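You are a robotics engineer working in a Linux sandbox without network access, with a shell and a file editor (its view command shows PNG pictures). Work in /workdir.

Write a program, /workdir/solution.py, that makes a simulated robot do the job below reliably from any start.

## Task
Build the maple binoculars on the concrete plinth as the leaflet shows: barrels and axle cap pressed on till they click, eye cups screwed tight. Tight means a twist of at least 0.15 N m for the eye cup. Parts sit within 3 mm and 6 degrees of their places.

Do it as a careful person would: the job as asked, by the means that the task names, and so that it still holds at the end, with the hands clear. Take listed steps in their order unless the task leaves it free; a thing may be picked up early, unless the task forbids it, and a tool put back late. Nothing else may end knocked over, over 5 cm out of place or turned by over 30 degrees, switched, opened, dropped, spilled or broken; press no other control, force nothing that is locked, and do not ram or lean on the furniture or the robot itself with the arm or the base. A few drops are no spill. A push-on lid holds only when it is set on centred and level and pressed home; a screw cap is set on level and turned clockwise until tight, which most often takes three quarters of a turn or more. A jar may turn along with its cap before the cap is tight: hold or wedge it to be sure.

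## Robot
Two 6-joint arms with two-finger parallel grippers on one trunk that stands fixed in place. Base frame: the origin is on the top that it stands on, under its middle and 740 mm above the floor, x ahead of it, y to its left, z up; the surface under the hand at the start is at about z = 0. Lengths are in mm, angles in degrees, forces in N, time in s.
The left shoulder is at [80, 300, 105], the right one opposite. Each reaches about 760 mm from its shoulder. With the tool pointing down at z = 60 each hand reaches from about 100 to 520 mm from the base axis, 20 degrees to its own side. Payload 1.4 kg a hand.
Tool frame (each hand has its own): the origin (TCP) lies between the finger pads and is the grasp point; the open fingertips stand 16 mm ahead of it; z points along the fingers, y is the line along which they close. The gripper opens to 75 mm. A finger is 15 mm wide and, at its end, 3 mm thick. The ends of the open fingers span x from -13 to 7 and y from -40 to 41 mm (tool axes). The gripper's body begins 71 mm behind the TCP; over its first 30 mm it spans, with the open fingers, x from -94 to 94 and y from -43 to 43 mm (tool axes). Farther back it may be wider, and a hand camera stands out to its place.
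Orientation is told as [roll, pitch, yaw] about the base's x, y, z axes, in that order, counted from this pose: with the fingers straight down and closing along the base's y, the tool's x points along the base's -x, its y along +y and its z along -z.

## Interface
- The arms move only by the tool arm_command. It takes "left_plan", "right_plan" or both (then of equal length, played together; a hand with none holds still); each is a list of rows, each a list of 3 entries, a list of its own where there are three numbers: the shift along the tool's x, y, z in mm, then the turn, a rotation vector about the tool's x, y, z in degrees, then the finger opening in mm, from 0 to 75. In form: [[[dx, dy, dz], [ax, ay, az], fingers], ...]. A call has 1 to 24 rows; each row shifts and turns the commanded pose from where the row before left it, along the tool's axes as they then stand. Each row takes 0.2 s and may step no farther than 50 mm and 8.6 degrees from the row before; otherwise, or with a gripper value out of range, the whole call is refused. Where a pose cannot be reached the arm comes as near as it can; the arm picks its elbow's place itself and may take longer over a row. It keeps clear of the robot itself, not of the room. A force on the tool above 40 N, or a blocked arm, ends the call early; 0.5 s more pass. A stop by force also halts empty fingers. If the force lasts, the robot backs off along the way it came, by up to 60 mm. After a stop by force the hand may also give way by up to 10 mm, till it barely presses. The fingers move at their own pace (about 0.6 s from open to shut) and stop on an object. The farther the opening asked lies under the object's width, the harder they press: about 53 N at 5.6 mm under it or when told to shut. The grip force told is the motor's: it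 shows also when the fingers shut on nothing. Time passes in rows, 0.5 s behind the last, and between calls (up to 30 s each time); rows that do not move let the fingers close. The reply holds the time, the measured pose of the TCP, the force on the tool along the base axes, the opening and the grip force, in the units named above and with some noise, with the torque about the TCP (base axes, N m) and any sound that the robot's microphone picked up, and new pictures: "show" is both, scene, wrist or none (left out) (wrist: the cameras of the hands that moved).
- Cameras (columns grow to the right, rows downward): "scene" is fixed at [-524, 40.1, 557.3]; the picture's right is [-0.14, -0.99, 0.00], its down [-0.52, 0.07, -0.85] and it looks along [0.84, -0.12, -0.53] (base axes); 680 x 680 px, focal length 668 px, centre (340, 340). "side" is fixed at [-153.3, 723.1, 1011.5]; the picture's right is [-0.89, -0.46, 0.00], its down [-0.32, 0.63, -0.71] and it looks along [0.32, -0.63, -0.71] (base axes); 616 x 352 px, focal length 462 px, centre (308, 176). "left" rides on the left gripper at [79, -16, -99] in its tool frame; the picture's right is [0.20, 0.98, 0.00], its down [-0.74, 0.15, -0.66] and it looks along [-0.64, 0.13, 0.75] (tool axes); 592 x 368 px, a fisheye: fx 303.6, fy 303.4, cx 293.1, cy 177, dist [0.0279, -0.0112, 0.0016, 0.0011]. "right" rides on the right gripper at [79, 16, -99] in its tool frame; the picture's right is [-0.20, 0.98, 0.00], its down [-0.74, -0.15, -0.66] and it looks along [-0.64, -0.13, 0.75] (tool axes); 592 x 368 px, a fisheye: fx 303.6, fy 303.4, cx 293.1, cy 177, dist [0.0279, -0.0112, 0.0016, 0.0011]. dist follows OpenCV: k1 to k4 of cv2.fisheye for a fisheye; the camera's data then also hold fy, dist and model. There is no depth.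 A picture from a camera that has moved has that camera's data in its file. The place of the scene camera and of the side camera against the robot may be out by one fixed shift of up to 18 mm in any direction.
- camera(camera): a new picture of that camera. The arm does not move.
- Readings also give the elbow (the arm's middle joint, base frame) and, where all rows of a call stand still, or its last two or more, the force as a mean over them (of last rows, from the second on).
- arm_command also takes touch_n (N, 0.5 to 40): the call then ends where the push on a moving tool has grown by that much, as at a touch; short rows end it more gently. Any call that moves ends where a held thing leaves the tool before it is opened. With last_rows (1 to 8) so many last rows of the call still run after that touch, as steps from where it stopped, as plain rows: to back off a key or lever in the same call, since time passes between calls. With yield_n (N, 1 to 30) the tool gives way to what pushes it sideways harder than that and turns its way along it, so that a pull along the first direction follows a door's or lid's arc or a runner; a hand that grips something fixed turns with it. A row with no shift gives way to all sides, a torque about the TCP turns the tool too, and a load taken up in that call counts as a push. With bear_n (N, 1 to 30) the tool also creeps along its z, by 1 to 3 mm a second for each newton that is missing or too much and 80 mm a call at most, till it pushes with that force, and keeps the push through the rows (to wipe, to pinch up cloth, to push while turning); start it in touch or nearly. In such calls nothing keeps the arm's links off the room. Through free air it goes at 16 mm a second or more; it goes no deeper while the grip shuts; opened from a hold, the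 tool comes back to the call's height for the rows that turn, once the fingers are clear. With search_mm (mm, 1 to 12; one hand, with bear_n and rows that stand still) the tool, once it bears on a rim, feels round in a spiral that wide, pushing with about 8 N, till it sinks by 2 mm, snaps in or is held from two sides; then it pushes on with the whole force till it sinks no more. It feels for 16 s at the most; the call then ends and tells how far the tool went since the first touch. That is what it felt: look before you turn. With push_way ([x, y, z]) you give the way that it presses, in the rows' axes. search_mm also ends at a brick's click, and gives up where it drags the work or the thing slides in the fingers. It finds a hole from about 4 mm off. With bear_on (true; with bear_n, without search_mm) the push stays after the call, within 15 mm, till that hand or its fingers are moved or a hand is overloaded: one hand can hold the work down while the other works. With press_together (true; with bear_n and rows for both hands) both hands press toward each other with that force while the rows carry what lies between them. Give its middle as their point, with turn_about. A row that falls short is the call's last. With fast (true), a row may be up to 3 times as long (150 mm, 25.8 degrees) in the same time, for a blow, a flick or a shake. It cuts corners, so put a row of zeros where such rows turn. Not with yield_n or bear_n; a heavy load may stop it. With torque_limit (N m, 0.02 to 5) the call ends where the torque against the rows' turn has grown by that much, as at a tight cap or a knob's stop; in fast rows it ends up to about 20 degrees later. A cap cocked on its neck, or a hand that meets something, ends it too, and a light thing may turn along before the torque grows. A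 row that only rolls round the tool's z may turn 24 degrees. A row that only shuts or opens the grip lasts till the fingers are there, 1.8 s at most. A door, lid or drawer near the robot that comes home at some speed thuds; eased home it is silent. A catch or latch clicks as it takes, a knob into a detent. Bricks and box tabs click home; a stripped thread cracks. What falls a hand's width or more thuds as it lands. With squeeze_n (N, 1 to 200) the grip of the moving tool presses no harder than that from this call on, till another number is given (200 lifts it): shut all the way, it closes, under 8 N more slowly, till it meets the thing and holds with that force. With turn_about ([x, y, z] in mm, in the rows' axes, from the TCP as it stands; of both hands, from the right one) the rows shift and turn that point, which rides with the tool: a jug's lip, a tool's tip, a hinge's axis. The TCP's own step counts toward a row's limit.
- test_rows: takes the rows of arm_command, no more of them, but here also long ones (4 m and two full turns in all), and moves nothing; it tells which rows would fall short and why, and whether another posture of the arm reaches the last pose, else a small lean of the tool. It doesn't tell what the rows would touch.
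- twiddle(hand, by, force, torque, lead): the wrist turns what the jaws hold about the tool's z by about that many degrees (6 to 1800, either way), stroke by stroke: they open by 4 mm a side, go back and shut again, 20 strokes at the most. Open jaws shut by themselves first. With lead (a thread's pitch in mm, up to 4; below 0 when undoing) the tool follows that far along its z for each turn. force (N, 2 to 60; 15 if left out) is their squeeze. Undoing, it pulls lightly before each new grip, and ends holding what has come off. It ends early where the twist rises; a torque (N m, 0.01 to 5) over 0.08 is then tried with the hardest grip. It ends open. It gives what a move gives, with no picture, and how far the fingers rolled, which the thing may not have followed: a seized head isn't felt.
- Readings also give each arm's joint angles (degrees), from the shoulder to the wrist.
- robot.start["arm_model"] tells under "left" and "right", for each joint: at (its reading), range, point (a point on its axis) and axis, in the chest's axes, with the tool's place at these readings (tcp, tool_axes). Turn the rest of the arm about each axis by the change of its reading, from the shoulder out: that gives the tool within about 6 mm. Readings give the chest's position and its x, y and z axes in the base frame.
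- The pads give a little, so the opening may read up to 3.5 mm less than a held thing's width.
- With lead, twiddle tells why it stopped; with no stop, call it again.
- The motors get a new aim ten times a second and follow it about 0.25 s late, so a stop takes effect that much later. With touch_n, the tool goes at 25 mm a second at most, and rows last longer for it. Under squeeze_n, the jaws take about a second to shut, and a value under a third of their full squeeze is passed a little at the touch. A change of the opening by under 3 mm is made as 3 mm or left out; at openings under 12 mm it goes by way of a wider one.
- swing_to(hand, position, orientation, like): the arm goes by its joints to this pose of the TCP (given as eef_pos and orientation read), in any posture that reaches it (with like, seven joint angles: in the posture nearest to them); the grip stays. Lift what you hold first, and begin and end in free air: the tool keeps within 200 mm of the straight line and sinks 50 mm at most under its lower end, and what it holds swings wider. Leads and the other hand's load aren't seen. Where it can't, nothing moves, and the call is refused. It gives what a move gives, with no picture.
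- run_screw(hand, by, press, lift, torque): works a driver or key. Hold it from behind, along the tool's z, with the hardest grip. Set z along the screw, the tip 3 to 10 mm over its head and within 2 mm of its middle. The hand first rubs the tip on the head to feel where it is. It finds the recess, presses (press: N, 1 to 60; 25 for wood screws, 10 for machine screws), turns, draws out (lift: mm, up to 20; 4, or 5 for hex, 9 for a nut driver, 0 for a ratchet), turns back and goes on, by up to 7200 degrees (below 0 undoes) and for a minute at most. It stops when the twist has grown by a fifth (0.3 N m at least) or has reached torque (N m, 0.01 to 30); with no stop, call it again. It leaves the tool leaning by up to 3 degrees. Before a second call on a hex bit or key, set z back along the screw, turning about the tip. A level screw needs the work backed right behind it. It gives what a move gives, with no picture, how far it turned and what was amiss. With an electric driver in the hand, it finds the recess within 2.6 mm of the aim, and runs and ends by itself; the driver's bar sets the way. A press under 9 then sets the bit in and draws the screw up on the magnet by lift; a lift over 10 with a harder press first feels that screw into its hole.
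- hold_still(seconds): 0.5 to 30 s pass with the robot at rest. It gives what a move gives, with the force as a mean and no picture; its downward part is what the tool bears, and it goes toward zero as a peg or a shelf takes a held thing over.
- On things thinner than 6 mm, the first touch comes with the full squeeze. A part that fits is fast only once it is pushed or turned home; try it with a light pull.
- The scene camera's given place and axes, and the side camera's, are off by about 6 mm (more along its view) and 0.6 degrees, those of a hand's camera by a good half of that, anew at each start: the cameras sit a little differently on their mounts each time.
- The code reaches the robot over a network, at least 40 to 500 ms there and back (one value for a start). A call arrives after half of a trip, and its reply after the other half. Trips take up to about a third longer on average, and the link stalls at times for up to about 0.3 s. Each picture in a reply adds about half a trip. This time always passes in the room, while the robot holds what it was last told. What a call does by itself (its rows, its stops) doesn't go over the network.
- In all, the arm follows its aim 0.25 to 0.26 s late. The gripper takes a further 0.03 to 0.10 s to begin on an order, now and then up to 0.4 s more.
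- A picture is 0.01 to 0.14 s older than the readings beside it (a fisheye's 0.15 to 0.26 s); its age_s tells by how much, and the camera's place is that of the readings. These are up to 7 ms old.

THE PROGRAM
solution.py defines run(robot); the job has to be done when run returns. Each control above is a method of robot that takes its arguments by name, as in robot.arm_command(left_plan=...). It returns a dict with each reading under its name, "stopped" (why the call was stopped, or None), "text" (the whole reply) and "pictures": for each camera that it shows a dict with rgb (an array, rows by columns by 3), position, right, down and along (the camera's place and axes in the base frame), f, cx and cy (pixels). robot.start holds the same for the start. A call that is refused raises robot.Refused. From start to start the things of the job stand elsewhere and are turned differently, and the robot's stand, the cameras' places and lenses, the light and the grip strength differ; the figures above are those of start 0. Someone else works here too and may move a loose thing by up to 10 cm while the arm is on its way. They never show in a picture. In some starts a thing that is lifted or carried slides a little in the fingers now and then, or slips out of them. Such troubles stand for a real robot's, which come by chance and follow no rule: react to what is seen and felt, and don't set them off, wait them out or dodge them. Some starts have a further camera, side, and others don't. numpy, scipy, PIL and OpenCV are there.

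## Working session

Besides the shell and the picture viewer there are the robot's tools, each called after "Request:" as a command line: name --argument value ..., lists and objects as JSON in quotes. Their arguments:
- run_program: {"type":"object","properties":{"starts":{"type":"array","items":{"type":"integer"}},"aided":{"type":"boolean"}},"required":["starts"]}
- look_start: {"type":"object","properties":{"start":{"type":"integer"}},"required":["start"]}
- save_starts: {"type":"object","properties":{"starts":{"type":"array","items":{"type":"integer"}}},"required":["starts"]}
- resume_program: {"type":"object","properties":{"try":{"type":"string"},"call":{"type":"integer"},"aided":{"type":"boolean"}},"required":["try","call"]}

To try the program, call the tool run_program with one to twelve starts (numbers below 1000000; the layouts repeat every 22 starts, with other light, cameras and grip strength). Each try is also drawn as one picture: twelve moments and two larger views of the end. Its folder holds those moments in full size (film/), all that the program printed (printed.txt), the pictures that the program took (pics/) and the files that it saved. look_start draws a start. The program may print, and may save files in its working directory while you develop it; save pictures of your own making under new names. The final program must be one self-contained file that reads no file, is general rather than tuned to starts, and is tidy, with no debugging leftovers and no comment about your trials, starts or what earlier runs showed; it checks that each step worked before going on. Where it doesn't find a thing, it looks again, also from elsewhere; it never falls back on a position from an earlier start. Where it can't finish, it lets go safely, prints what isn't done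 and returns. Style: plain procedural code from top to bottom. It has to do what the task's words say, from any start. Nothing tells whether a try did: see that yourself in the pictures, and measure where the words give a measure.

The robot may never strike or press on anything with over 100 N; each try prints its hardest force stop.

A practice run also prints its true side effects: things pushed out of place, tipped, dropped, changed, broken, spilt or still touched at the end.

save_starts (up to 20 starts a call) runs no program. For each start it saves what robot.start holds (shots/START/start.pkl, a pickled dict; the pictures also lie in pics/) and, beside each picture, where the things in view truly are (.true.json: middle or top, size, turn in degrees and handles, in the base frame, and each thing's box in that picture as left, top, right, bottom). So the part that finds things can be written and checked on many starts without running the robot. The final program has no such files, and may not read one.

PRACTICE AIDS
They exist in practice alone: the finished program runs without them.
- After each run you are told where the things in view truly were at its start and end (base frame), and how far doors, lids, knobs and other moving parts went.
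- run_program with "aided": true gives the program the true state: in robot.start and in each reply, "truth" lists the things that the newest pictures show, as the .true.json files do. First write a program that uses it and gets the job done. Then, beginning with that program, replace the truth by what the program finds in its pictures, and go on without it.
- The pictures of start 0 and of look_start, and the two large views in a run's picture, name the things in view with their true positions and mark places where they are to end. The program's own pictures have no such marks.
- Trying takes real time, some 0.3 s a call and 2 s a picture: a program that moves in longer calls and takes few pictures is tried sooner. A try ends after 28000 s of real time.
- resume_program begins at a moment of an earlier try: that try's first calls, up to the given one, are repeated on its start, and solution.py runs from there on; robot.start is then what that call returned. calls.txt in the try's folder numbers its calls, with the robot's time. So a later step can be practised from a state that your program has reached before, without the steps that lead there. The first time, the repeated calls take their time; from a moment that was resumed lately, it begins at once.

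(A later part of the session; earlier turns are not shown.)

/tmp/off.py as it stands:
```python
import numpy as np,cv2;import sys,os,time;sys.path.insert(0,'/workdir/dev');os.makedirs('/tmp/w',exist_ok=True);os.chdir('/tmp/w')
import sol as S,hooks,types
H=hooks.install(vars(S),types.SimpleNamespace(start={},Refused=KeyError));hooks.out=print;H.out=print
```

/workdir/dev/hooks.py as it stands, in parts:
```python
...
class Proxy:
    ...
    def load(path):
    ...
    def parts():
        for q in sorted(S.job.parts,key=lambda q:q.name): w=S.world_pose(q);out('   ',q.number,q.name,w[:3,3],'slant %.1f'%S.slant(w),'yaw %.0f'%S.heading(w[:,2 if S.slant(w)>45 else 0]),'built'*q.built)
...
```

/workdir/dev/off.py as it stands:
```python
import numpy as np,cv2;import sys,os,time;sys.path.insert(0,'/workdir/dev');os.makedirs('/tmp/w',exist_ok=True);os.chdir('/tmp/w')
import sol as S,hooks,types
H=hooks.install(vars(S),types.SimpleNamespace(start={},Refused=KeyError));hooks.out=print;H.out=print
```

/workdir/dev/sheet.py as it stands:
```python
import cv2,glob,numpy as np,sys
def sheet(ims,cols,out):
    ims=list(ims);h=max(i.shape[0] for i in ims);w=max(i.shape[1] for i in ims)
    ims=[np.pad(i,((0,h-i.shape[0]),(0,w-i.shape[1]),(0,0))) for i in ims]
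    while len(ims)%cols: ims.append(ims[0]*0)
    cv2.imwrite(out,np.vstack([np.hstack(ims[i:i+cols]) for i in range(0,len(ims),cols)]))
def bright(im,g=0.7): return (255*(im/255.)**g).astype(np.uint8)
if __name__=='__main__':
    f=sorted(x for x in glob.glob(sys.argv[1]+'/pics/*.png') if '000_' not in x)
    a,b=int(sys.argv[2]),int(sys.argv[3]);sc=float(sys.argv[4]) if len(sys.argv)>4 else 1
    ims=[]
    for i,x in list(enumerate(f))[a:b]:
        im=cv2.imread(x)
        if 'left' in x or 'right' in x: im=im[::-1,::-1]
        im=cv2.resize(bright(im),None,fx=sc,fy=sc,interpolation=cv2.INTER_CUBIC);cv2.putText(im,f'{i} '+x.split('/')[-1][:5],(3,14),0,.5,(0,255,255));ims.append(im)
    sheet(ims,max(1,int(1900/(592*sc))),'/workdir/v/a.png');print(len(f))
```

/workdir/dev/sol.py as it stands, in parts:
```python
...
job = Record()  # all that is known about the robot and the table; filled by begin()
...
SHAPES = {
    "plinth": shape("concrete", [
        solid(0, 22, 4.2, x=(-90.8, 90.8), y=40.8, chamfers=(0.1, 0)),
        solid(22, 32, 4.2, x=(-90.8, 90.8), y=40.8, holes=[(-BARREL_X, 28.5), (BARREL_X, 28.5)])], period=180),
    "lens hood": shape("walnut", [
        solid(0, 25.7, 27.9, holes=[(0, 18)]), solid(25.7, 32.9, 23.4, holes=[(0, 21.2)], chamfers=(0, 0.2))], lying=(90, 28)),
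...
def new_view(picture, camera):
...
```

Request:
run_program --starts '[23,25,27,31,32,37,39,40,20,21,24,22]' --aided true

```text
start 23: the program ran to its end; ended at 2239 s after 1537 calls; force stops 0; side effects: none; picture: runs/039_start23/film.png
truly, at the start (base frame, mm): concrete plinth middle [375.0, -214.0, 16.0], turned -47.0 degrees; axle bridge middle [146.0, -5.0, 37.0], turned -45.0 degrees; eyepiece yoke middle [267.0, -102.0, 6.0], turned 16.0 degrees; lens hood middle [182.0, -181.0, 17.0], turned 85.0 degrees; objective lens middle [239.0, -315.0, 8.0], turned -160.0 degrees; prism housing middle [196.0, 150.0, 39.0], turned 116.0 degrees; lens hood middle [356.0, -362.0, 17.0], turned -100.0 degrees; objective lens middle [656.0, -438.0, 8.0], turned 179.0 degrees; prism housing middle [432.0, -437.0, 39.0], turned -148.0 degrees; long eyepiece middle [180.0, 43.0, 13.0], turned -77.0 degrees; short eyepiece middle [620.0, -323.0, 7.0], turned 87.0 degrees; dioptre ring middle [477.0, -199.0, 6.0], turned 118.0 degrees; focus ring middle [69.0, -152.0, 7.0], turned 12.0 degrees; maple barrel middle [271.0, 74.0, 24.0], turned 138.0 degrees; eye cup middle [329.0, 0.0, 9.0], turned -151.0 degrees; maple barrel middle [508.0, -294.0, 24.0], turned -128.0 degrees
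truly, at the end (base frame, mm): concrete plinth middle [375.0, -213.0, 16.0], turned -47.0 degrees; axle bridge middle [375.0, -213.0, 137.0], turned 133.0 degrees; eyepiece yoke middle [375.0, -213.0, 148.0], turned -46.0 degrees; lens hood middle [340.0, -175.0, 39.0], turned 119.0 degrees; objective lens middle [340.0, -175.0, 56.0], turned 173.0 degrees; prism housing middle [405.0, -247.0, 149.0], turned -51.0 degrees; lens hood middle [410.0, -251.0, 39.0], turned -152.0 degrees; objective lens middle [409.0, -252.0, 56.0], turned 166.0 degrees; prism housing middle [344.0, -180.0, 149.0], turned 130.0 degrees; long eyepiece middle [352.0, -190.0, 166.0], turned 134.0 degrees; short eyepiece middle [396.0, -236.0, 172.0], turned 76.0 degrees; dioptre ring middle [397.0, -236.0, 159.0], turned -156.0 degrees; focus ring middle [374.0, -213.0, 160.0], turned 38.0 degrees; maple barrel middle [410.0, -251.0, 86.0], turned 28.0 degrees; eye cup middle [353.0, -190.0, 188.0], turned 16.0 degrees; maple barrel middle [340.0, -175.0, 86.0], turned -75.0 degrees
106 Trying again: the lens hood has slipped out.
589 Trying again: the dioptre ring has slipped out.
1074 Trying again: the eye cup does not go on.
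1193 Trying again: the eye cup does not go on.
1310 Trying again: the eye cup does not go on.
1537 The binoculars are built.
calls 1537 looks 383 real 4226 cpu 88 []

start 25: the program ran to its end; ended at 2253 s after 1458 calls; force stops 1, the hardest at 40 N; side effects: none; picture: runs/039_start25/film.png
truly, at the start (base frame, mm): concrete plinth middle [358.0, -205.0, 16.0], turned 122.0 degrees; axle bridge middle [426.0, -83.0, 37.0], turned 161.0 degrees; eyepiece yoke middle [623.0, -346.0, 6.0], turned 51.0 degrees; lens hood middle [271.0, -36.0, 17.0], turned -114.0 degrees; objective lens middle [123.0, 66.0, 8.0], turned -177.0 degrees; prism housing middle [176.0, -117.0, 39.0], turned -170.0 degrees; lens hood middle [222.0, -290.0, 17.0], turned -151.0 degrees; objective lens middle [404.0, -378.0, 8.0], turned 74.0 degrees; prism housing middle [725.0, -298.0, 39.0], turned 38.0 degrees; long eyepiece middle [231.0, 83.0, 13.0], turned 25.0 degrees; short eyepiece middle [600.0, -249.0, 7.0], turned -68.0 degrees; dioptre ring middle [509.0, -286.0, 6.0], turned 28.0 degrees; focus ring middle [160.0, 195.0, 7.0], turned 38.0 degrees; maple barrel middle [349.0, 139.0, 24.0], turned -145.0 degrees; eye cup middle [354.0, 15.0, 9.0], turned 113.0 degrees; maple barrel middle [512.0, -517.0, 24.0], turned -168.0 degrees
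truly, at the end (base frame, mm): concrete plinth middle [359.0, -205.0, 16.0], turned 122.0 degrees; axle bridge middle [358.0, -206.0, 137.0], turned 123.0 degrees; eyepiece yoke middle [358.0, -206.0, 148.0], turned -57.0 degrees; lens hood middle [330.0, -162.0, 39.0], turned 117.0 degrees; objective lens middle [329.0, -162.0, 56.0], turned 100.0 degrees; prism housing middle [382.0, -244.0, 149.0], turned -61.0 degrees; lens hood middle [385.0, -250.0, 39.0], turned 170.0 degrees; objective lens middle [386.0, -249.0, 56.0], turned 96.0 degrees; prism housing middle [334.0, -167.0, 149.0], turned 118.0 degrees; long eyepiece middle [376.0, -232.0, 166.0], turned -94.0 degrees; short eyepiece middle [341.0, -179.0, 172.0], turned -73.0 degrees; dioptre ring middle [341.0, -179.0, 159.0], turned 48.0 degrees; focus ring middle [358.0, -206.0, 160.0], turned -59.0 degrees; maple barrel middle [385.0, -250.0, 86.0], turned 146.0 degrees; eye cup middle [376.0, -232.0, 188.0], turned -168.0 degrees; maple barrel middle [330.0, -162.0, 86.0], turned -95.0 degrees
65 Trying again: the hand does not get round the barrel.
124 Trying again: the right arm was stopped on its way.
126 Trying again: the lens hood has slipped out.
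145 Trying again: the lens hood has slipped out.
257 Trying again: the lens hood does not go on.
419 Trying again: the lens hood does not go on.
868 Trying again: the yoke sticks on its way down.
980 Trying again: the dioptre ring has slipped out.
1458 The binoculars are built.
calls 1458 looks 354 real 3841 cpu 90 ['#124 stopped in row 10 (right hand): the held thing left the tool; the', '#813 stopped in row 3 (right hand): the force on the tool passed its l']

start 27: the program ran to its end; ended at 2483 s after 1299 calls; force stops 0; side effects: none; picture: runs/039_start27/film.png
truly, at the start (base frame, mm): concrete plinth middle [359.0, -176.0, 16.0], turned -121.0 degrees; axle bridge middle [446.0, -51.0, 37.0], turned 128.0 degrees; eyepiece yoke middle [461.0, -230.0, 6.0], turned 55.0 degrees; lens hood middle [323.0, 192.0, 17.0], turned -96.0 degrees; objective lens middle [226.0, 29.0, 8.0], turned 18.0 degrees; prism housing middle [131.0, 80.0, 39.0], turned 70.0 degrees; lens hood middle [396.0, -549.0, 17.0], turned 10.0 degrees; objective lens middle [493.0, -432.0, 8.0], turned -20.0 degrees; prism housing middle [574.0, -237.0, 39.0], turned 32.0 degrees; long eyepiece middle [322.0, 41.0, 13.0], turned 84.0 degrees; short eyepiece middle [625.0, -411.0, 7.0], turned 65.0 degrees; dioptre ring middle [507.0, -330.0, 6.0], turned 138.0 degrees; focus ring middle [244.0, -307.0, 7.0], turned -56.0 degrees; maple barrel middle [260.0, -88.0, 24.0], turned 110.0 degrees; eye cup middle [124.0, -135.0, 9.0], turned 175.0 degrees; maple barrel middle [344.0, -380.0, 24.0], turned -61.0 degrees
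truly, at the end (base frame, mm): concrete plinth middle [359.0, -177.0, 16.0], turned -121.0 degrees; axle bridge middle [360.0, -177.0, 137.0], turned -121.0 degrees; eyepiece yoke middle [360.0, -177.0, 147.0], turned 60.0 degrees; lens hood middle [333.0, -222.0, 39.0], turned 124.0 degrees; objective lens middle [387.0, -133.0, 56.0], turned -27.0 degrees; prism housing middle [336.0, -216.0, 149.0], turned -126.0 degrees; lens hood middle [387.0, -133.0, 39.0], turned 45.0 degrees; objective lens middle [333.0, -222.0, 56.0], turned 19.0 degrees; prism housing middle [384.0, -138.0, 149.0], turned 56.0 degrees; long eyepiece middle [376.0, -150.0, 166.0], turned 156.0 degrees; short eyepiece middle [344.0, -206.0, 172.0], turned 107.0 degrees; dioptre ring middle [344.0, -205.0, 159.0], turned -102.0 degrees; focus ring middle [360.0, -177.0, 159.0], turned 68.0 degrees; maple barrel middle [333.0, -222.0, 86.0], turned -179.0 degrees; eye cup middle [376.0, -150.0, 188.0], turned -107.0 degrees; maple barrel middle [387.0, -133.0, 86.0], turned -113.0 degrees
110 Trying again: the axle cap is not where it was.
130 Trying again: the hand does not get round the axle cap.
135 Trying again: the axle cap is not where it was.
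143 Trying again: the axle cap is not where it was.
602 Trying again: the dioptre ring has slipped out.
742 Trying again: the long eyepiece has slipped out.
752 Trying again: the long eyepiece is not where it was.
764 Trying again: the long eyepiece is not where it was.
877 Trying again: the long eyepiece does not go on.
1299 The binoculars are built.
calls 1299 looks 314 real 4178 cpu 82 []

start 31: the program ran to its end; ended at 3153 s after 1903 calls; force stops 0; side effects: none; picture: runs/039_start31/film.png
truly, at the start (base frame, mm): concrete plinth middle [298.0, -125.0, 16.0], turned -88.0 degrees; axle bridge middle [416.0, -18.0, 37.0], turned 83.0 degrees; eyepiece yoke middle [416.0, -178.0, 6.0], turned -88.0 degrees; lens hood middle [131.0, -14.0, 17.0], turned 30.0 degrees; objective lens middle [283.0, 53.0, 8.0], turned -167.0 degrees; prism housing middle [436.0, 231.0, 39.0], turned 166.0 degrees; lens hood middle [138.0, -139.0, 17.0], turned -56.0 degrees; objective lens middle [186.0, -282.0, 8.0], turned -150.0 degrees; prism housing middle [267.0, -284.0, 39.0], turned 95.0 degrees; short eyepiece middle [460.0, -460.0, 7.0], turned 70.0 degrees; dioptre ring middle [498.0, -352.0, 6.0], turned -89.0 degrees; focus ring middle [459.0, 114.0, 7.0], turned -157.0 degrees; maple barrel middle [342.0, 319.0, 24.0], turned -69.0 degrees; eye cup middle [252.0, 120.0, 9.0], turned -127.0 degrees; maple barrel middle [380.0, -340.0, 24.0], turned -153.0 degrees; eye cup middle [291.0, -360.0, 9.0], turned -157.0 degrees
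truly, at the end (base frame, mm): concrete plinth middle [299.0, -125.0, 16.0], turned -88.0 degrees; axle bridge middle [299.0, -124.0, 137.0], turned 91.0 degrees; eyepiece yoke middle [299.0, -125.0, 148.0], turned -89.0 degrees; lens hood middle [299.0, -73.0, 39.0], turned 137.0 degrees; objective lens middle [299.0, -73.0, 56.0], turned -156.0 degrees; prism housing middle [299.0, -170.0, 149.0], turned -88.0 degrees; lens hood middle [300.0, -177.0, 39.0], turned -68.0 degrees; objective lens middle [300.0, -176.0, 56.0], turned 61.0 degrees; prism housing middle [299.0, -79.0, 149.0], turned 86.0 degrees; long eyepiece middle [299.0, -93.0, 166.0], turned 52.0 degrees; short eyepiece middle [299.0, -157.0, 172.0], turned -179.0 degrees; dioptre ring middle [299.0, -157.0, 159.0], turned 48.0 degrees; focus ring middle [299.0, -125.0, 160.0], turned 174.0 degrees; maple barrel middle [300.0, -177.0, 86.0], turned 111.0 degrees; eye cup middle [502.0, -246.0, 13.0], turned 120.0 degrees; maple barrel middle [299.0, -73.0, 86.0], turned -76.0 degrees
539 Trying again: the yoke has slipped out.
680 Trying again: the yoke sticks on its way down.
978 Trying again: the focus ring does not go on.
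1063 Trying again: the dioptre ring has slipped out.
1419 Trying again: the eye cup has fallen off.
1493 Trying again: not found: eye cup.
1575 Trying again: not found: eye cup.
1650 Trying again: not found: eye cup.
1728 Trying again: not found: eye cup.
1812 Trying again: not found: eye cup.
1885 Trying again: not found: eye cup.
1903 dev calls
calls 1903 looks 535 real 4555 cpu 162 []

start 32: the program ran to its end; ended at 2228 s after 1235 calls; force stops 0; side effects: none; picture: runs/039_start32/film.png
truly, at the start (base frame, mm): concrete plinth middle [317.0, -218.0, 16.0], turned -94.0 degrees; axle bridge middle [412.0, -80.0, 37.0], turned -90.0 degrees; eyepiece yoke middle [470.0, -4.0, 6.0], turned -97.0 degrees; lens hood middle [231.0, -50.0, 17.0], turned 51.0 degrees; objective lens middle [319.0, 267.0, 8.0], turned 32.0 degrees; prism housing middle [100.0, -48.0, 39.0], turned -85.0 degrees; lens hood middle [342.0, -586.0, 17.0], turned -65.0 degrees; objective lens middle [223.0, -397.0, 8.0], turned -90.0 degrees; prism housing middle [407.0, -371.0, 39.0], turned -65.0 degrees; long eyepiece middle [164.0, -134.0, 13.0], turned 57.0 degrees; short eyepiece middle [481.0, -297.0, 7.0], turned -162.0 degrees; dioptre ring middle [271.0, -460.0, 6.0], turned -38.0 degrees; focus ring middle [494.0, 94.0, 7.0], turned -106.0 degrees; maple barrel middle [455.0, -225.0, 24.0], turned -99.0 degrees; eye cup middle [260.0, 63.0, 9.0], turned -176.0 degrees; maple barrel middle [170.0, -256.0, 24.0], turned 54.0 degrees
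truly, at the end (base frame, mm): concrete plinth middle [317.0, -218.0, 16.0], turned -94.0 degrees; axle bridge middle [318.0, -218.0, 137.0], turned -95.0 degrees; eyepiece yoke middle [318.0, -218.0, 148.0], turned -93.0 degrees; lens hood middle [322.0, -166.0, 39.0], turned 13.0 degrees; objective lens middle [322.0, -166.0, 56.0], turned -105.0 degrees; prism housing middle [313.0, -264.0, 149.0], turned -99.0 degrees; lens hood middle [313.0, -270.0, 39.0], turned -18.0 degrees; objective lens middle [313.0, -270.0, 56.0], turned -3.0 degrees; prism housing middle [322.0, -173.0, 149.0], turned 82.0 degrees; long eyepiece middle [320.0, -187.0, 166.0], turned 2.0 degrees; short eyepiece middle [316.0, -250.0, 172.0], turned -72.0 degrees; dioptre ring middle [316.0, -250.0, 159.0], turned -8.0 degrees; focus ring middle [318.0, -218.0, 160.0], turned -55.0 degrees; maple barrel middle [313.0, -270.0, 86.0], turned -137.0 degrees; eye cup middle [320.0, -186.0, 188.0], turned -12.0 degrees; maple barrel middle [322.0, -166.0, 86.0], turned -112.0 degrees
537 Trying again: the focus ring has slipped out.
719 Trying again: the short eyepiece has slipped out.
988 Trying again: the eye cup has fallen off.
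1007 Trying again: the grip on the eye cup has failed.
1235 The binoculars are built.
calls 1235 looks 301 real 3780 cpu 78 []

start 37: the program ran to its end; ended at 2123 s after 1310 calls; force stops 0; side effects: none; picture: runs/039_start37/film.png
truly, at the start (base frame, mm): concrete plinth middle [265.0, -117.0, 16.0], turned -44.0 degrees; axle bridge middle [277.0, 23.0, 37.0], turned -45.0 degrees; eyepiece yoke middle [428.0, -248.0, 6.0], turned -146.0 degrees; lens hood middle [218.0, -294.0, 17.0], turned -111.0 degrees; objective lens middle [119.0, 178.0, 8.0], turned 84.0 degrees; prism housing middle [75.0, -112.0, 39.0], turned -22.0 degrees; lens hood middle [153.0, -234.0, 17.0], turned -43.0 degrees; objective lens middle [436.0, -385.0, 8.0], turned -101.0 degrees; prism housing middle [610.0, -278.0, 39.0], turned -95.0 degrees; long eyepiece middle [344.0, 46.0, 13.0], turned 22.0 degrees; short eyepiece middle [280.0, -343.0, 7.0], turned -152.0 degrees; dioptre ring middle [355.0, -82.0, 6.0], turned -18.0 degrees; focus ring middle [382.0, 1.0, 7.0], turned 105.0 degrees; maple barrel middle [183.0, 106.0, 24.0], turned -80.0 degrees; eye cup middle [163.0, -9.0, 9.0], turned 123.0 degrees; maple barrel middle [431.0, -524.0, 24.0], turned -115.0 degrees
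truly, at the end (base frame, mm): concrete plinth middle [265.0, -117.0, 16.0], turned -44.0 degrees; axle bridge middle [266.0, -116.0, 137.0], turned 137.0 degrees; eyepiece yoke middle [266.0, -116.0, 147.0], turned -42.0 degrees; lens hood middle [228.0, -81.0, 39.0], turned -17.0 degrees; objective lens middle [304.0, -152.0, 56.0], turned 99.0 degrees; prism housing middle [233.0, -85.0, 149.0], turned 133.0 degrees; lens hood middle [303.0, -152.0, 39.0], turned -89.0 degrees; objective lens middle [228.0, -80.0, 56.0], turned -25.0 degrees; prism housing middle [299.0, -148.0, 149.0], turned -47.0 degrees; long eyepiece middle [242.0, -95.0, 166.0], turned -39.0 degrees; short eyepiece middle [289.0, -137.0, 172.0], turned -74.0 degrees; dioptre ring middle [289.0, -138.0, 159.0], turned 58.0 degrees; focus ring middle [266.0, -116.0, 159.0], turned 76.0 degrees; maple barrel middle [228.0, -81.0, 86.0], turned -31.0 degrees; eye cup middle [242.0, -95.0, 188.0], turned -52.0 degrees; maple barrel middle [303.0, -152.0, 86.0], turned -157.0 degrees
470 Trying again: the yoke is not where it was.
705 Trying again: the short eyepiece has slipped out.
764 Trying again: not found: short eyepiece.
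823 Trying again: not found: short eyepiece.
839 Trying again: the short eyepiece is not where it was.
906 Trying again: the eye cup has slipped out.
1310 The binoculars are built.
calls 1310 looks 339 real 3708 cpu 99 []

start 39: the program ran to its end; ended at 2312 s after 1368 calls; force stops 0; side effects: none; picture: runs/039_start39/film.png
truly, at the start (base frame, mm): concrete plinth middle [388.0, -239.0, 16.0], turned -48.0 degrees; axle bridge middle [302.0, -26.0, 37.0], turned -35.0 degrees; eyepiece yoke middle [630.0, -294.0, 6.0], turned -42.0 degrees; lens hood middle [426.0, -86.0, 17.0], turned -132.0 degrees; objective lens middle [160.0, -195.0, 8.0], turned -121.0 degrees; prism housing middle [225.0, -101.0, 39.0], turned 116.0 degrees; lens hood middle [270.0, -401.0, 17.0], turned 61.0 degrees; objective lens middle [283.0, -308.0, 8.0], turned -49.0 degrees; prism housing middle [431.0, -508.0, 39.0], turned -124.0 degrees; long eyepiece middle [225.0, -224.0, 13.0], turned 94.0 degrees; short eyepiece middle [370.0, -444.0, 7.0], turned -156.0 degrees; dioptre ring middle [598.0, -399.0, 6.0], turned -142.0 degrees; focus ring middle [163.0, -11.0, 7.0], turned 84.0 degrees; maple barrel middle [225.0, 148.0, 24.0], turned -158.0 degrees; eye cup middle [54.0, -116.0, 9.0], turned 74.0 degrees; maple barrel middle [504.0, -165.0, 24.0], turned -3.0 degrees
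truly, at the end (base frame, mm): concrete plinth middle [388.0, -239.0, 16.0], turned -48.0 degrees; axle bridge middle [388.0, -238.0, 137.0], turned -47.0 degrees; eyepiece yoke middle [389.0, -238.0, 147.0], turned -47.0 degrees; lens hood middle [353.0, -199.0, 39.0], turned -145.0 degrees; objective lens middle [422.0, -277.0, 56.0], turned -90.0 degrees; prism housing middle [357.0, -204.0, 149.0], turned 129.0 degrees; lens hood middle [423.0, -277.0, 39.0], turned 112.0 degrees; objective lens middle [354.0, -199.0, 56.0], turned -20.0 degrees; prism housing middle [418.0, -272.0, 149.0], turned -51.0 degrees; long eyepiece middle [366.0, -214.0, 166.0], turned 107.0 degrees; short eyepiece middle [410.0, -261.0, 172.0], turned -149.0 degrees; dioptre ring middle [410.0, -261.0, 159.0], turned -148.0 degrees; focus ring middle [388.0, -238.0, 159.0], turned 17.0 degrees; maple barrel middle [423.0, -277.0, 86.0], turned -79.0 degrees; eye cup middle [410.0, -261.0, 188.0], turned -144.0 degrees; maple barrel middle [353.0, -199.0, 86.0], turned -127.0 degrees
229 Trying again: the lens hood does not go on.
310 Trying again: the lens has slipped out.
555 Trying again: the prism housing has slipped out.
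774 Trying again: the prism housing does not go on.
1368 The binoculars are built.
calls 1368 looks 348 real 4045 cpu 77 []

start 40: the program ran to its end; ended at 2129 s after 1301 calls; force stops 0; side effects: none; picture: runs/039_start40/film.png
truly, at the start (base frame, mm): concrete plinth middle [257.0, -93.0, 16.0], turned 28.0 degrees; axle bridge middle [448.0, 15.0, 37.0], turned -113.0 degrees; eyepiece yoke middle [443.0, -143.0, 6.0], turned 166.0 degrees; lens hood middle [413.0, 169.0, 17.0], turned -62.0 degrees; objective lens middle [262.0, 66.0, 8.0], turned -82.0 degrees; prism housing middle [156.0, 130.0, 39.0], turned 60.0 degrees; lens hood middle [399.0, -453.0, 17.0], turned 12.0 degrees; objective lens middle [595.0, -391.0, 8.0], turned 138.0 degrees; prism housing middle [295.0, -433.0, 39.0], turned 147.0 degrees; long eyepiece middle [326.0, 215.0, 13.0], turned -134.0 degrees; short eyepiece middle [374.0, -384.0, 7.0], turned -148.0 degrees; dioptre ring middle [440.0, -382.0, 6.0], turned -70.0 degrees; focus ring middle [485.0, 207.0, 7.0], turned 150.0 degrees; maple barrel middle [318.0, -290.0, 24.0], turned 60.0 degrees; eye cup middle [387.0, 269.0, 9.0], turned 171.0 degrees; maple barrel middle [178.0, -258.0, 24.0], turned 116.0 degrees
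truly, at the end (base frame, mm): concrete plinth middle [257.0, -93.0, 16.0], turned 28.0 degrees; axle bridge middle [257.0, -92.0, 137.0], turned -152.0 degrees; eyepiece yoke middle [257.0, -92.0, 148.0], turned -151.0 degrees; lens hood middle [303.0, -68.0, 39.0], turned -93.0 degrees; objective lens middle [211.0, -117.0, 56.0], turned -156.0 degrees; prism housing middle [297.0, -71.0, 149.0], turned 23.0 degrees; lens hood middle [210.0, -117.0, 39.0], turned 76.0 degrees; prism housing middle [216.0, -113.0, 149.0], turned -155.0 degrees; long eyepiece middle [229.0, -107.0, 166.0], turned 165.0 degrees; short eyepiece middle [285.0, -77.0, 172.0], turned -141.0 degrees; dioptre ring middle [285.0, -77.0, 159.0], turned -41.0 degrees; focus ring middle [257.0, -92.0, 160.0], turned -32.0 degrees; maple barrel middle [303.0, -68.0, 86.0], turned -74.0 degrees; eye cup middle [285.0, -77.0, 188.0], turned -44.0 degrees; maple barrel middle [210.0, -117.0, 86.0], turned -71.0 degrees; eye cup middle [229.0, -107.0, 188.0], turned -76.0 degrees
355 Trying again: the prism housing has slipped out.
413 Trying again: the prism housing is not where it was.
559 Trying again: the yoke does not go on.
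810 Trying again: the long eyepiece has slipped out.
1301 The binoculars are built.
calls 1301 looks 313 real 3735 cpu 79 []

start 20: the program ran to its end; ended at 2255 s after 1212 calls; force stops 0; side effects: none; picture: runs/039_start20/film.png
truly, at the start (base frame, mm): concrete plinth middle [365.0, -215.0, 16.0], turned -45.0 degrees; axle bridge middle [351.0, -18.0, 37.0], turned -26.0 degrees; eyepiece yoke middle [684.0, -511.0, 6.0], turned 117.0 degrees; lens hood middle [186.0, -202.0, 17.0], turned 100.0 degrees; objective lens middle [198.0, 201.0, 8.0], turned -12.0 degrees; prism housing middle [173.0, -17.0, 39.0], turned -160.0 degrees; lens hood middle [668.0, -297.0, 17.0], turned -41.0 degrees; objective lens middle [535.0, -257.0, 8.0], turned 13.0 degrees; prism housing middle [551.0, -373.0, 39.0], turned 106.0 degrees; long eyepiece middle [258.0, 82.0, 13.0], turned 102.0 degrees; short eyepiece middle [415.0, -140.0, 7.0], turned -148.0 degrees; dioptre ring middle [518.0, -188.0, 6.0], turned 143.0 degrees; focus ring middle [134.0, 64.0, 7.0], turned -127.0 degrees; maple barrel middle [282.0, -328.0, 24.0], turned -144.0 degrees; eye cup middle [114.0, -129.0, 9.0], turned 122.0 degrees; maple barrel middle [418.0, -375.0, 24.0], turned 31.0 degrees
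truly, at the end (base frame, mm): concrete plinth middle [365.0, -215.0, 16.0], turned -45.0 degrees; axle bridge middle [365.0, -214.0, 137.0], turned 136.0 degrees; eyepiece yoke middle [365.0, -214.0, 147.0], turned 137.0 degrees; lens hood middle [329.0, -178.0, 39.0], turned 132.0 degrees; objective lens middle [402.0, -251.0, 56.0], turned -95.0 degrees; prism housing middle [333.0, -182.0, 149.0], turned 133.0 degrees; lens hood middle [402.0, -251.0, 39.0], turned 15.0 degrees; objective lens middle [328.0, -178.0, 56.0], turned 26.0 degrees; prism housing middle [398.0, -247.0, 149.0], turned -48.0 degrees; long eyepiece middle [343.0, -193.0, 166.0], turned 19.0 degrees; short eyepiece middle [389.0, -236.0, 172.0], turned -89.0 degrees; dioptre ring middle [389.0, -237.0, 159.0], turned 142.0 degrees; focus ring middle [365.0, -214.0, 159.0], turned 132.0 degrees; maple barrel middle [329.0, -178.0, 86.0], turned -88.0 degrees; eye cup middle [389.0, -237.0, 188.0], turned 134.0 degrees; maple barrel middle [402.0, -251.0, 86.0], turned -131.0 degrees
298 Trying again: the bridge has slipped out.
543 Trying again: the axle cap has slipped out.
575 Trying again: the axle cap is not where it was.
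580 Trying again: the axle cap is not where it was.
585 Trying again: the axle cap is not where it was.
819 Trying again: the long eyepiece does not go on.
1212 The binoculars are built.
calls 1212 looks 303 real 3878 cpu 76 []

start 21: the program ran to its end; ended at 2743 s after 1901 calls; force stops 1, the hardest at 40 N; side effects: bn cup1 is still touched; picture: runs/039_start21/film.png
truly, at the start (base frame, mm): concrete plinth middle [374.0, -213.0, 16.0], turned -44.0 degrees; axle bridge middle [316.0, -27.0, 37.0], turned 138.0 degrees; eyepiece yoke middle [486.0, -405.0, 6.0], turned 164.0 degrees; lens hood middle [294.0, -344.0, 17.0], turned -141.0 degrees; objective lens middle [197.0, -195.0, 8.0], turned -167.0 degrees; prism housing middle [183.0, -45.0, 39.0], turned 87.0 degrees; lens hood middle [447.0, -551.0, 17.0], turned -113.0 degrees; objective lens middle [668.0, -331.0, 8.0], turned 164.0 degrees; prism housing middle [531.0, -192.0, 39.0], turned 146.0 degrees; long eyepiece middle [420.0, -51.0, 13.0], turned -151.0 degrees; short eyepiece middle [324.0, -277.0, 7.0], turned -176.0 degrees; dioptre ring middle [386.0, -458.0, 6.0], turned -162.0 degrees; focus ring middle [271.0, 233.0, 7.0], turned -79.0 degrees; maple barrel middle [128.0, 119.0, 24.0], turned -177.0 degrees; eye cup middle [228.0, 79.0, 9.0], turned -24.0 degrees; maple barrel middle [595.0, -274.0, 24.0], turned -73.0 degrees
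truly, at the end (base frame, mm): concrete plinth middle [375.0, -213.0, 16.0], turned -44.0 degrees; axle bridge middle [377.0, -217.0, 140.0], turned 135.0 degrees; eyepiece yoke middle [377.0, -217.0, 151.0], turned 136.0 degrees; lens hood middle [413.0, -250.0, 40.0], turned -180.0 degrees; objective lens middle [340.0, -179.0, 57.0], turned -114.0 degrees; prism housing middle [409.0, -249.0, 154.0], turned -46.0 degrees; lens hood middle [339.0, -178.0, 40.0], turned -59.0 degrees; objective lens middle [414.0, -251.0, 57.0], turned 148.0 degrees; prism housing middle [345.0, -184.0, 152.0], turned 132.0 degrees; long eyepiece middle [354.0, -195.0, 169.0], turned 179.0 degrees; short eyepiece middle [399.0, -239.0, 177.0], turned -159.0 degrees; dioptre ring middle [399.0, -239.0, 164.0], turned -155.0 degrees; focus ring middle [377.0, -217.0, 163.0], turned 134.0 degrees; maple barrel middle [414.0, -253.0, 87.0], turned -57.0 degrees; eye cup middle [353.0, -194.0, 191.0], turned 106.0 degrees; maple barrel middle [341.0, -179.0, 87.0], turned -156.0 degrees
210 Trying again: the lens hood does not go on.
900 Trying again: the axle cap has slipped out.
916 Trying again: the axle cap is not where it was.
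920 Trying again: the axle cap has moved.
925 Trying again: the axle cap is not where it was.
1048 Trying again: the short eyepiece has slipped out.
1107 Trying again: not found: short eyepiece.
1168 Trying again: not found: short eyepiece.
1229 Trying again: not found: short eyepiece.
1288 Trying again: not found: short eyepiece.
1350 Trying again: not found: short eyepiece.
1409 Trying again: not found: short eyepiece.
1469 Trying again: not found: short eyepiece.
1485 Trying again: the short eyepiece is not where it was.
1901 dev calls
calls 1901 looks 556 real 4647 cpu 178 ['#1691 stopped in row 3 (right hand): the force on the tool passed its ']

start 24: the program ran to its end; ended at 3399 s after 1901 calls; force stops 0; side effects: none; picture: runs/039_start24/film.png
truly, at the start (base frame, mm): concrete plinth middle [259.0, -258.0, 16.0], turned 140.0 degrees; axle bridge middle [440.0, -168.0, 37.0], turned 137.0 degrees; eyepiece yoke middle [413.0, -326.0, 6.0], turned -99.0 degrees; lens hood middle [123.0, -128.0, 17.0], turned -124.0 degrees; objective lens middle [163.0, -11.0, 8.0], turned 131.0 degrees; prism housing middle [314.0, 43.0, 39.0], turned 45.0 degrees; lens hood middle [605.0, -496.0, 17.0], turned 62.0 degrees; objective lens middle [699.0, -513.0, 8.0], turned -18.0 degrees; prism housing middle [611.0, -335.0, 39.0], turned 131.0 degrees; long eyepiece middle [347.0, -13.0, 13.0], turned 164.0 degrees; short eyepiece middle [757.0, -323.0, 7.0], turned 80.0 degrees; dioptre ring middle [546.0, -307.0, 6.0], turned -1.0 degrees; focus ring middle [205.0, 78.0, 7.0], turned 15.0 degrees; maple barrel middle [295.0, -123.0, 24.0], turned 132.0 degrees; eye cup middle [279.0, 200.0, 9.0], turned -178.0 degrees; maple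 barrel middle [232.0, -409.0, 24.0], turned -20.0 degrees
truly, at the end (base frame, mm): concrete plinth middle [259.0, -258.0, 16.0], turned 140.0 degrees; axle bridge middle [259.0, -258.0, 137.0], turned 140.0 degrees; eyepiece yoke middle [259.0, -258.0, 148.0], turned 139.0 degrees; lens hood middle [298.0, -292.0, 39.0], turned -124.0 degrees; objective lens middle [299.0, -292.0, 56.0], turned -8.0 degrees; prism housing middle [224.0, -229.0, 149.0], turned 141.0 degrees; lens hood middle [219.0, -225.0, 39.0], turned 41.0 degrees; objective lens middle [218.0, -225.0, 56.0], turned -40.0 degrees; prism housing middle [294.0, -288.0, 149.0], turned -39.0 degrees; long eyepiece middle [283.0, -279.0, 166.0], turned 53.0 degrees; short eyepiece middle [235.0, -238.0, 172.0], turned 111.0 degrees; dioptre ring middle [235.0, -238.0, 159.0], turned -37.0 degrees; focus ring middle [259.0, -258.0, 160.0], turned -134.0 degrees; maple barrel middle [219.0, -225.0, 86.0], turned -144.0 degrees; eye cup middle [279.0, 200.0, 9.0], turned -178.0 degrees; maple barrel middle [298.0, -292.0, 86.0], turned -127.0 degrees
174 Trying again: not found: short eyepiece.
245 Trying again: not found: short eyepiece.
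322 Trying again: not found: short eyepiece.
396 Trying again: not found: short eyepiece.
464 Trying again: not found: short eyepiece.
532 Trying again: not found: short eyepiece.
601 Trying again: not found: short eyepiece.
681 Trying again: not found: short eyepiece.
859 Trying again: the short eyepiece is not where it was.
944 Trying again: the lens has slipped out.
1112 Trying again: the bridge has slipped out.
1193 Trying again: the left arm was stopped on its way.
1195 Trying again: the prism housing has slipped out.
1841 Trying again: the short eyepiece does not go on.
1901 dev calls
calls 1901 looks 575 real 4353 cpu 176 ['#1193 stopped in row 8 (left hand): the held thing left the tool; the ']

start 22: the program ran to its end; ended at 2034 s after 1203 calls; force stops 0; side effects: none; picture: runs/039_start22/film.png
truly, at the start (base frame, mm): concrete plinth middle [227.0, -72.0, 16.0], turned 133.0 degrees; axle bridge middle [331.0, -27.0, 37.0], turned 118.0 degrees; eyepiece yoke middle [378.0, -261.0, 6.0], turned 28.0 degrees; lens hood middle [64.0, -147.0, 17.0], turned 147.0 degrees; objective lens middle [195.0, 225.0, 8.0], turned -170.0 degrees; prism housing middle [111.0, 93.0, 39.0], turned 2.0 degrees; lens hood middle [280.0, -325.0, 17.0], turned -99.0 degrees; objective lens middle [231.0, -438.0, 8.0], turned 91.0 degrees; prism housing middle [718.0, -339.0, 39.0], turned -155.0 degrees; long eyepiece middle [94.0, -82.0, 13.0], turned 119.0 degrees; short eyepiece middle [495.0, -250.0, 7.0], turned 10.0 degrees; dioptre ring middle [553.0, -333.0, 6.0], turned -95.0 degrees; focus ring middle [233.0, 161.0, 7.0], turned 14.0 degrees; maple barrel middle [181.0, -192.0, 24.0], turned 156.0 degrees; eye cup middle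 [-13.0, 186.0, 9.0], turned -147.0 degrees; maple barrel middle [703.0, -218.0, 24.0], turned 10.0 degrees
truly, at the end (base frame, mm): concrete plinth middle [227.0, -72.0, 16.0], turned 133.0 degrees; axle bridge middle [227.0, -73.0, 137.0], turned 133.0 degrees; eyepiece yoke middle [227.0, -72.0, 148.0], turned 134.0 degrees; lens hood middle [191.0, -34.0, 39.0], turned 157.0 degrees; objective lens middle [190.0, -34.0, 56.0], turned 81.0 degrees; prism housing middle [196.0, -39.0, 149.0], turned 130.0 degrees; lens hood middle [261.0, -111.0, 39.0], turned -108.0 degrees; objective lens middle [261.0, -112.0, 56.0], turned 101.0 degrees; prism housing middle [257.0, -106.0, 149.0], turned -50.0 degrees; long eyepiece middle [248.0, -95.0, 166.0], turned 93.0 degrees; short eyepiece middle [205.0, -50.0, 172.0], turned 60.0 degrees; dioptre ring middle [205.0, -49.0, 159.0], turned 73.0 degrees; focus ring middle [227.0, -73.0, 160.0], turned -80.0 degrees; maple barrel middle [191.0, -34.0, 86.0], turned -178.0 degrees; eye cup middle [205.0, -49.0, 188.0], turned -63.0 degrees; maple barrel middle [262.0, -111.0, 86.0], turned -51.0 degrees
389 Trying again: the bridge has slipped out.
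655 Trying again: the dioptre ring has slipped out.
1203 The binoculars are built.
calls 1203 looks 279 real 3462 cpu 71 []
```

```bash
cd /workdir/runs; grep -v "stops so far" 039_start24/log.txt | grep -v settle | sed -n '40,110p' | cut -c1-200
```

```text
[99]  look r 17  
[99]  label_sign -> 1.1
[102]  look r 17  hou0:92
[102]  label_sign -> 3.1
[102]  label_sign -> 3.1
[102]  label_sign -> 3.1
    16 axle cap [ 374.21 -491.34    0.01] slant 0.0 yaw -0 
    6 barrel [ 328.09 -149.06   31.23] slant 101.2 yaw 132 
    10 barrel [ 207.36 -396.44   31.65] slant 101.2 yaw -20 
    8 bridge [ 448.63 -166.12    0.03] slant 0.1 yaw 137 
    15 dioptre ring [ 556.08 -304.68    0.02] slant 0.0 yaw 0 
    5 eye cup [284.49 201.29  -0.11] slant 0.0 yaw -0 
    14 eye cup [ 611.8  -226.25   -0.01] slant 0.0 yaw -0 
    3 focus ring [212.07  77.95   0.03] slant 0.0 yaw -0 
    7 lens [170.32 -10.87   0.02] slant 0.1 yaw -0 
    11 lens [ 711.5  -510.38   -0.04] slant 0.1 yaw 0 
    2 lens hood [ 617.29 -494.3    -0.13] slant 0.1 yaw 0 
    13 lens hood [ 131.24 -128.14   -0.  ] slant 0.1 yaw -0 
    4 long eyepiece [354.74 -11.28   0.09] slant 0.0 yaw 0 
    12 plinth [ 267.96 -258.09    0.11] slant 0.1 yaw 140 
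    0 prism housing [325.49  48.71  -0.11] slant 0.1 yaw -134 
    9 prism housing [ 714.35 -332.22    0.14] slant 0.3 yaw -49 
    1 yoke [ 423.09 -324.98   -0.02] slant 0.1 yaw 81 
[102] survey -> 
[102] search ['short eyepiece']
[105]  look r 17  hou0:89
[109]  look r 17  
[113]  look l 17  hou0:92
[116]  look l 17  hou0:97
[121]  look r 17  
[124]  look r 17  
[125]  anchor moved [-0.12  0.09 -0.29  0.21  0.    0.01] strain [-0.06 -0.12 -0.7   0.49  0.06  0.03] -> [ 0.    0.03 -0.91  0.32  0.01 -0.04]
[127]  look r 17  
[129]  look r 17  
[131]  look r 17  
[135]  look r 17  
[139]  look r 17  
[140]  anchor moved [ 0.04  0.32 -0.64  0.33  0.06  0.01] strain [ 0.09 -0.26 -0.84  0.28 -0.38 -0.01] -> [-0.03 -0.58  0.11 -0.1   0.   -0.08]
[142]  look r 17  
[145]  look r 17  
[149]  look r 17  
[152]  look r 17  
[155]  look r 17  
[157]  look r 17  
[159]  look r 17  
[161]  look r 17  
[163]  look r 17  
[165]  look r 17  
[167]  look r 17  
[170]  look r 17  
[172]  look r 17  
[174]  look r 17  
[174] PRINT Trying again: not found: short eyepiece.
[175] search ['short eyepiece']
[177]  look r 17  
[180]  look r 17  
[183]  look r 17  hou0:87
[187]  look r 17  hou0:93
[189]  look r 17  hou0:97
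[195]  look l 17  
[199]  look r 17  
[204]  look l 17  
[210]  look r 17  
[212]  look r 17  
[215]  look r 17  
[217]  look r 17  
[219]  look r 17  
[221]  look r 17  
[223]  look r 17  
[224]  anchor moved [ 0.01  0.2  -0.4   0.09  0.02 -0.01] strain [-0.06 -0.35 -0.28  0.06  0.13 -0.13] -> [-0.09 -0.35 -0.32  0.16 -0.01 -0.05]
[226]  look r 17  
```

```bash
cd /workdir; cat > /tmp/lost.py <<'E'
exec(open('/tmp/off.py').read())
from dv import *
import glob,pickle
def views(run,a,b):
    for f in sorted(glob.glob(f'/workdir/runs/{run}/ov/*.pkl')):
        n=int(f[-8:-4])
        if a<=n<=b: yield n,pickle.load(open(f,'rb'))
def restore(d):
    arm=S.job.arms[d['arm']]
    for k,a in S.job.arms.items(): a.error=d['errors'][k].copy()
    arm.strain=d['strain'];arm.width=d['width']
    S.job.parts[:]=[S.Record(**{**p,'form':S.SHAPES[p['name']],'holder':p['holder'] and S.job.arms[p['holder']]}) for p in d['parts']]
    S.job.doubt=d['doubt'].astype(float)
    rgb=cv2.imdecode(d['png'],1);return S.new_view({**d['pic'],'rgb':rgb},arm.name),rgb
if __name__=='__main__':
    for run,a,b,name in (('039_start37',705,840,'short eyepiece'),('039_start21',1048,1490,'short eyepiece'),('039_start31',1419,1900,'eye cup'),('039_start24',20,860,'short eyepiece')):
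        pos={}
        for n,d in views(run,a,b):
            for t in d['truth'] or []:
                if t['name']==name and t['centre'][2]<30: pos.setdefault(tuple(t['centre']),[]).append(n)
        print(run,{k:(len(v),v[:6]) for k,v in pos.items()})
    print(d['truth'][0])
E
python3 /tmp/lost.py
```

```text
039_start37 {(278.0, -341.0, 7.0): (57, [707, 710, 713, 716, 718, 721])}
039_start21 {(324.0, -281.0, 7.0): (189, [1050, 1052, 1055, 1057, 1059, 1062])}
039_start31 {(502.0, -246.0, 13.0): (162, [1419, 1421, 1423, 1426, 1429, 1432])}
039_start24 {(757.0, -323.0, 7.0): (279, [22, 24, 27, 30, 33, 38]), (681.0, -325.0, 7.0): (7, [845, 847, 850, 852, 855, 857])}
{'name': 'concrete plinth', 'centre': [259.0, -258.0, 16.0], 'size': [190.0, 91.0, 32.0], 'yaw': 140.0, 'tilt': 0, 'foot_top_z': [0.0, 32.0]}
```

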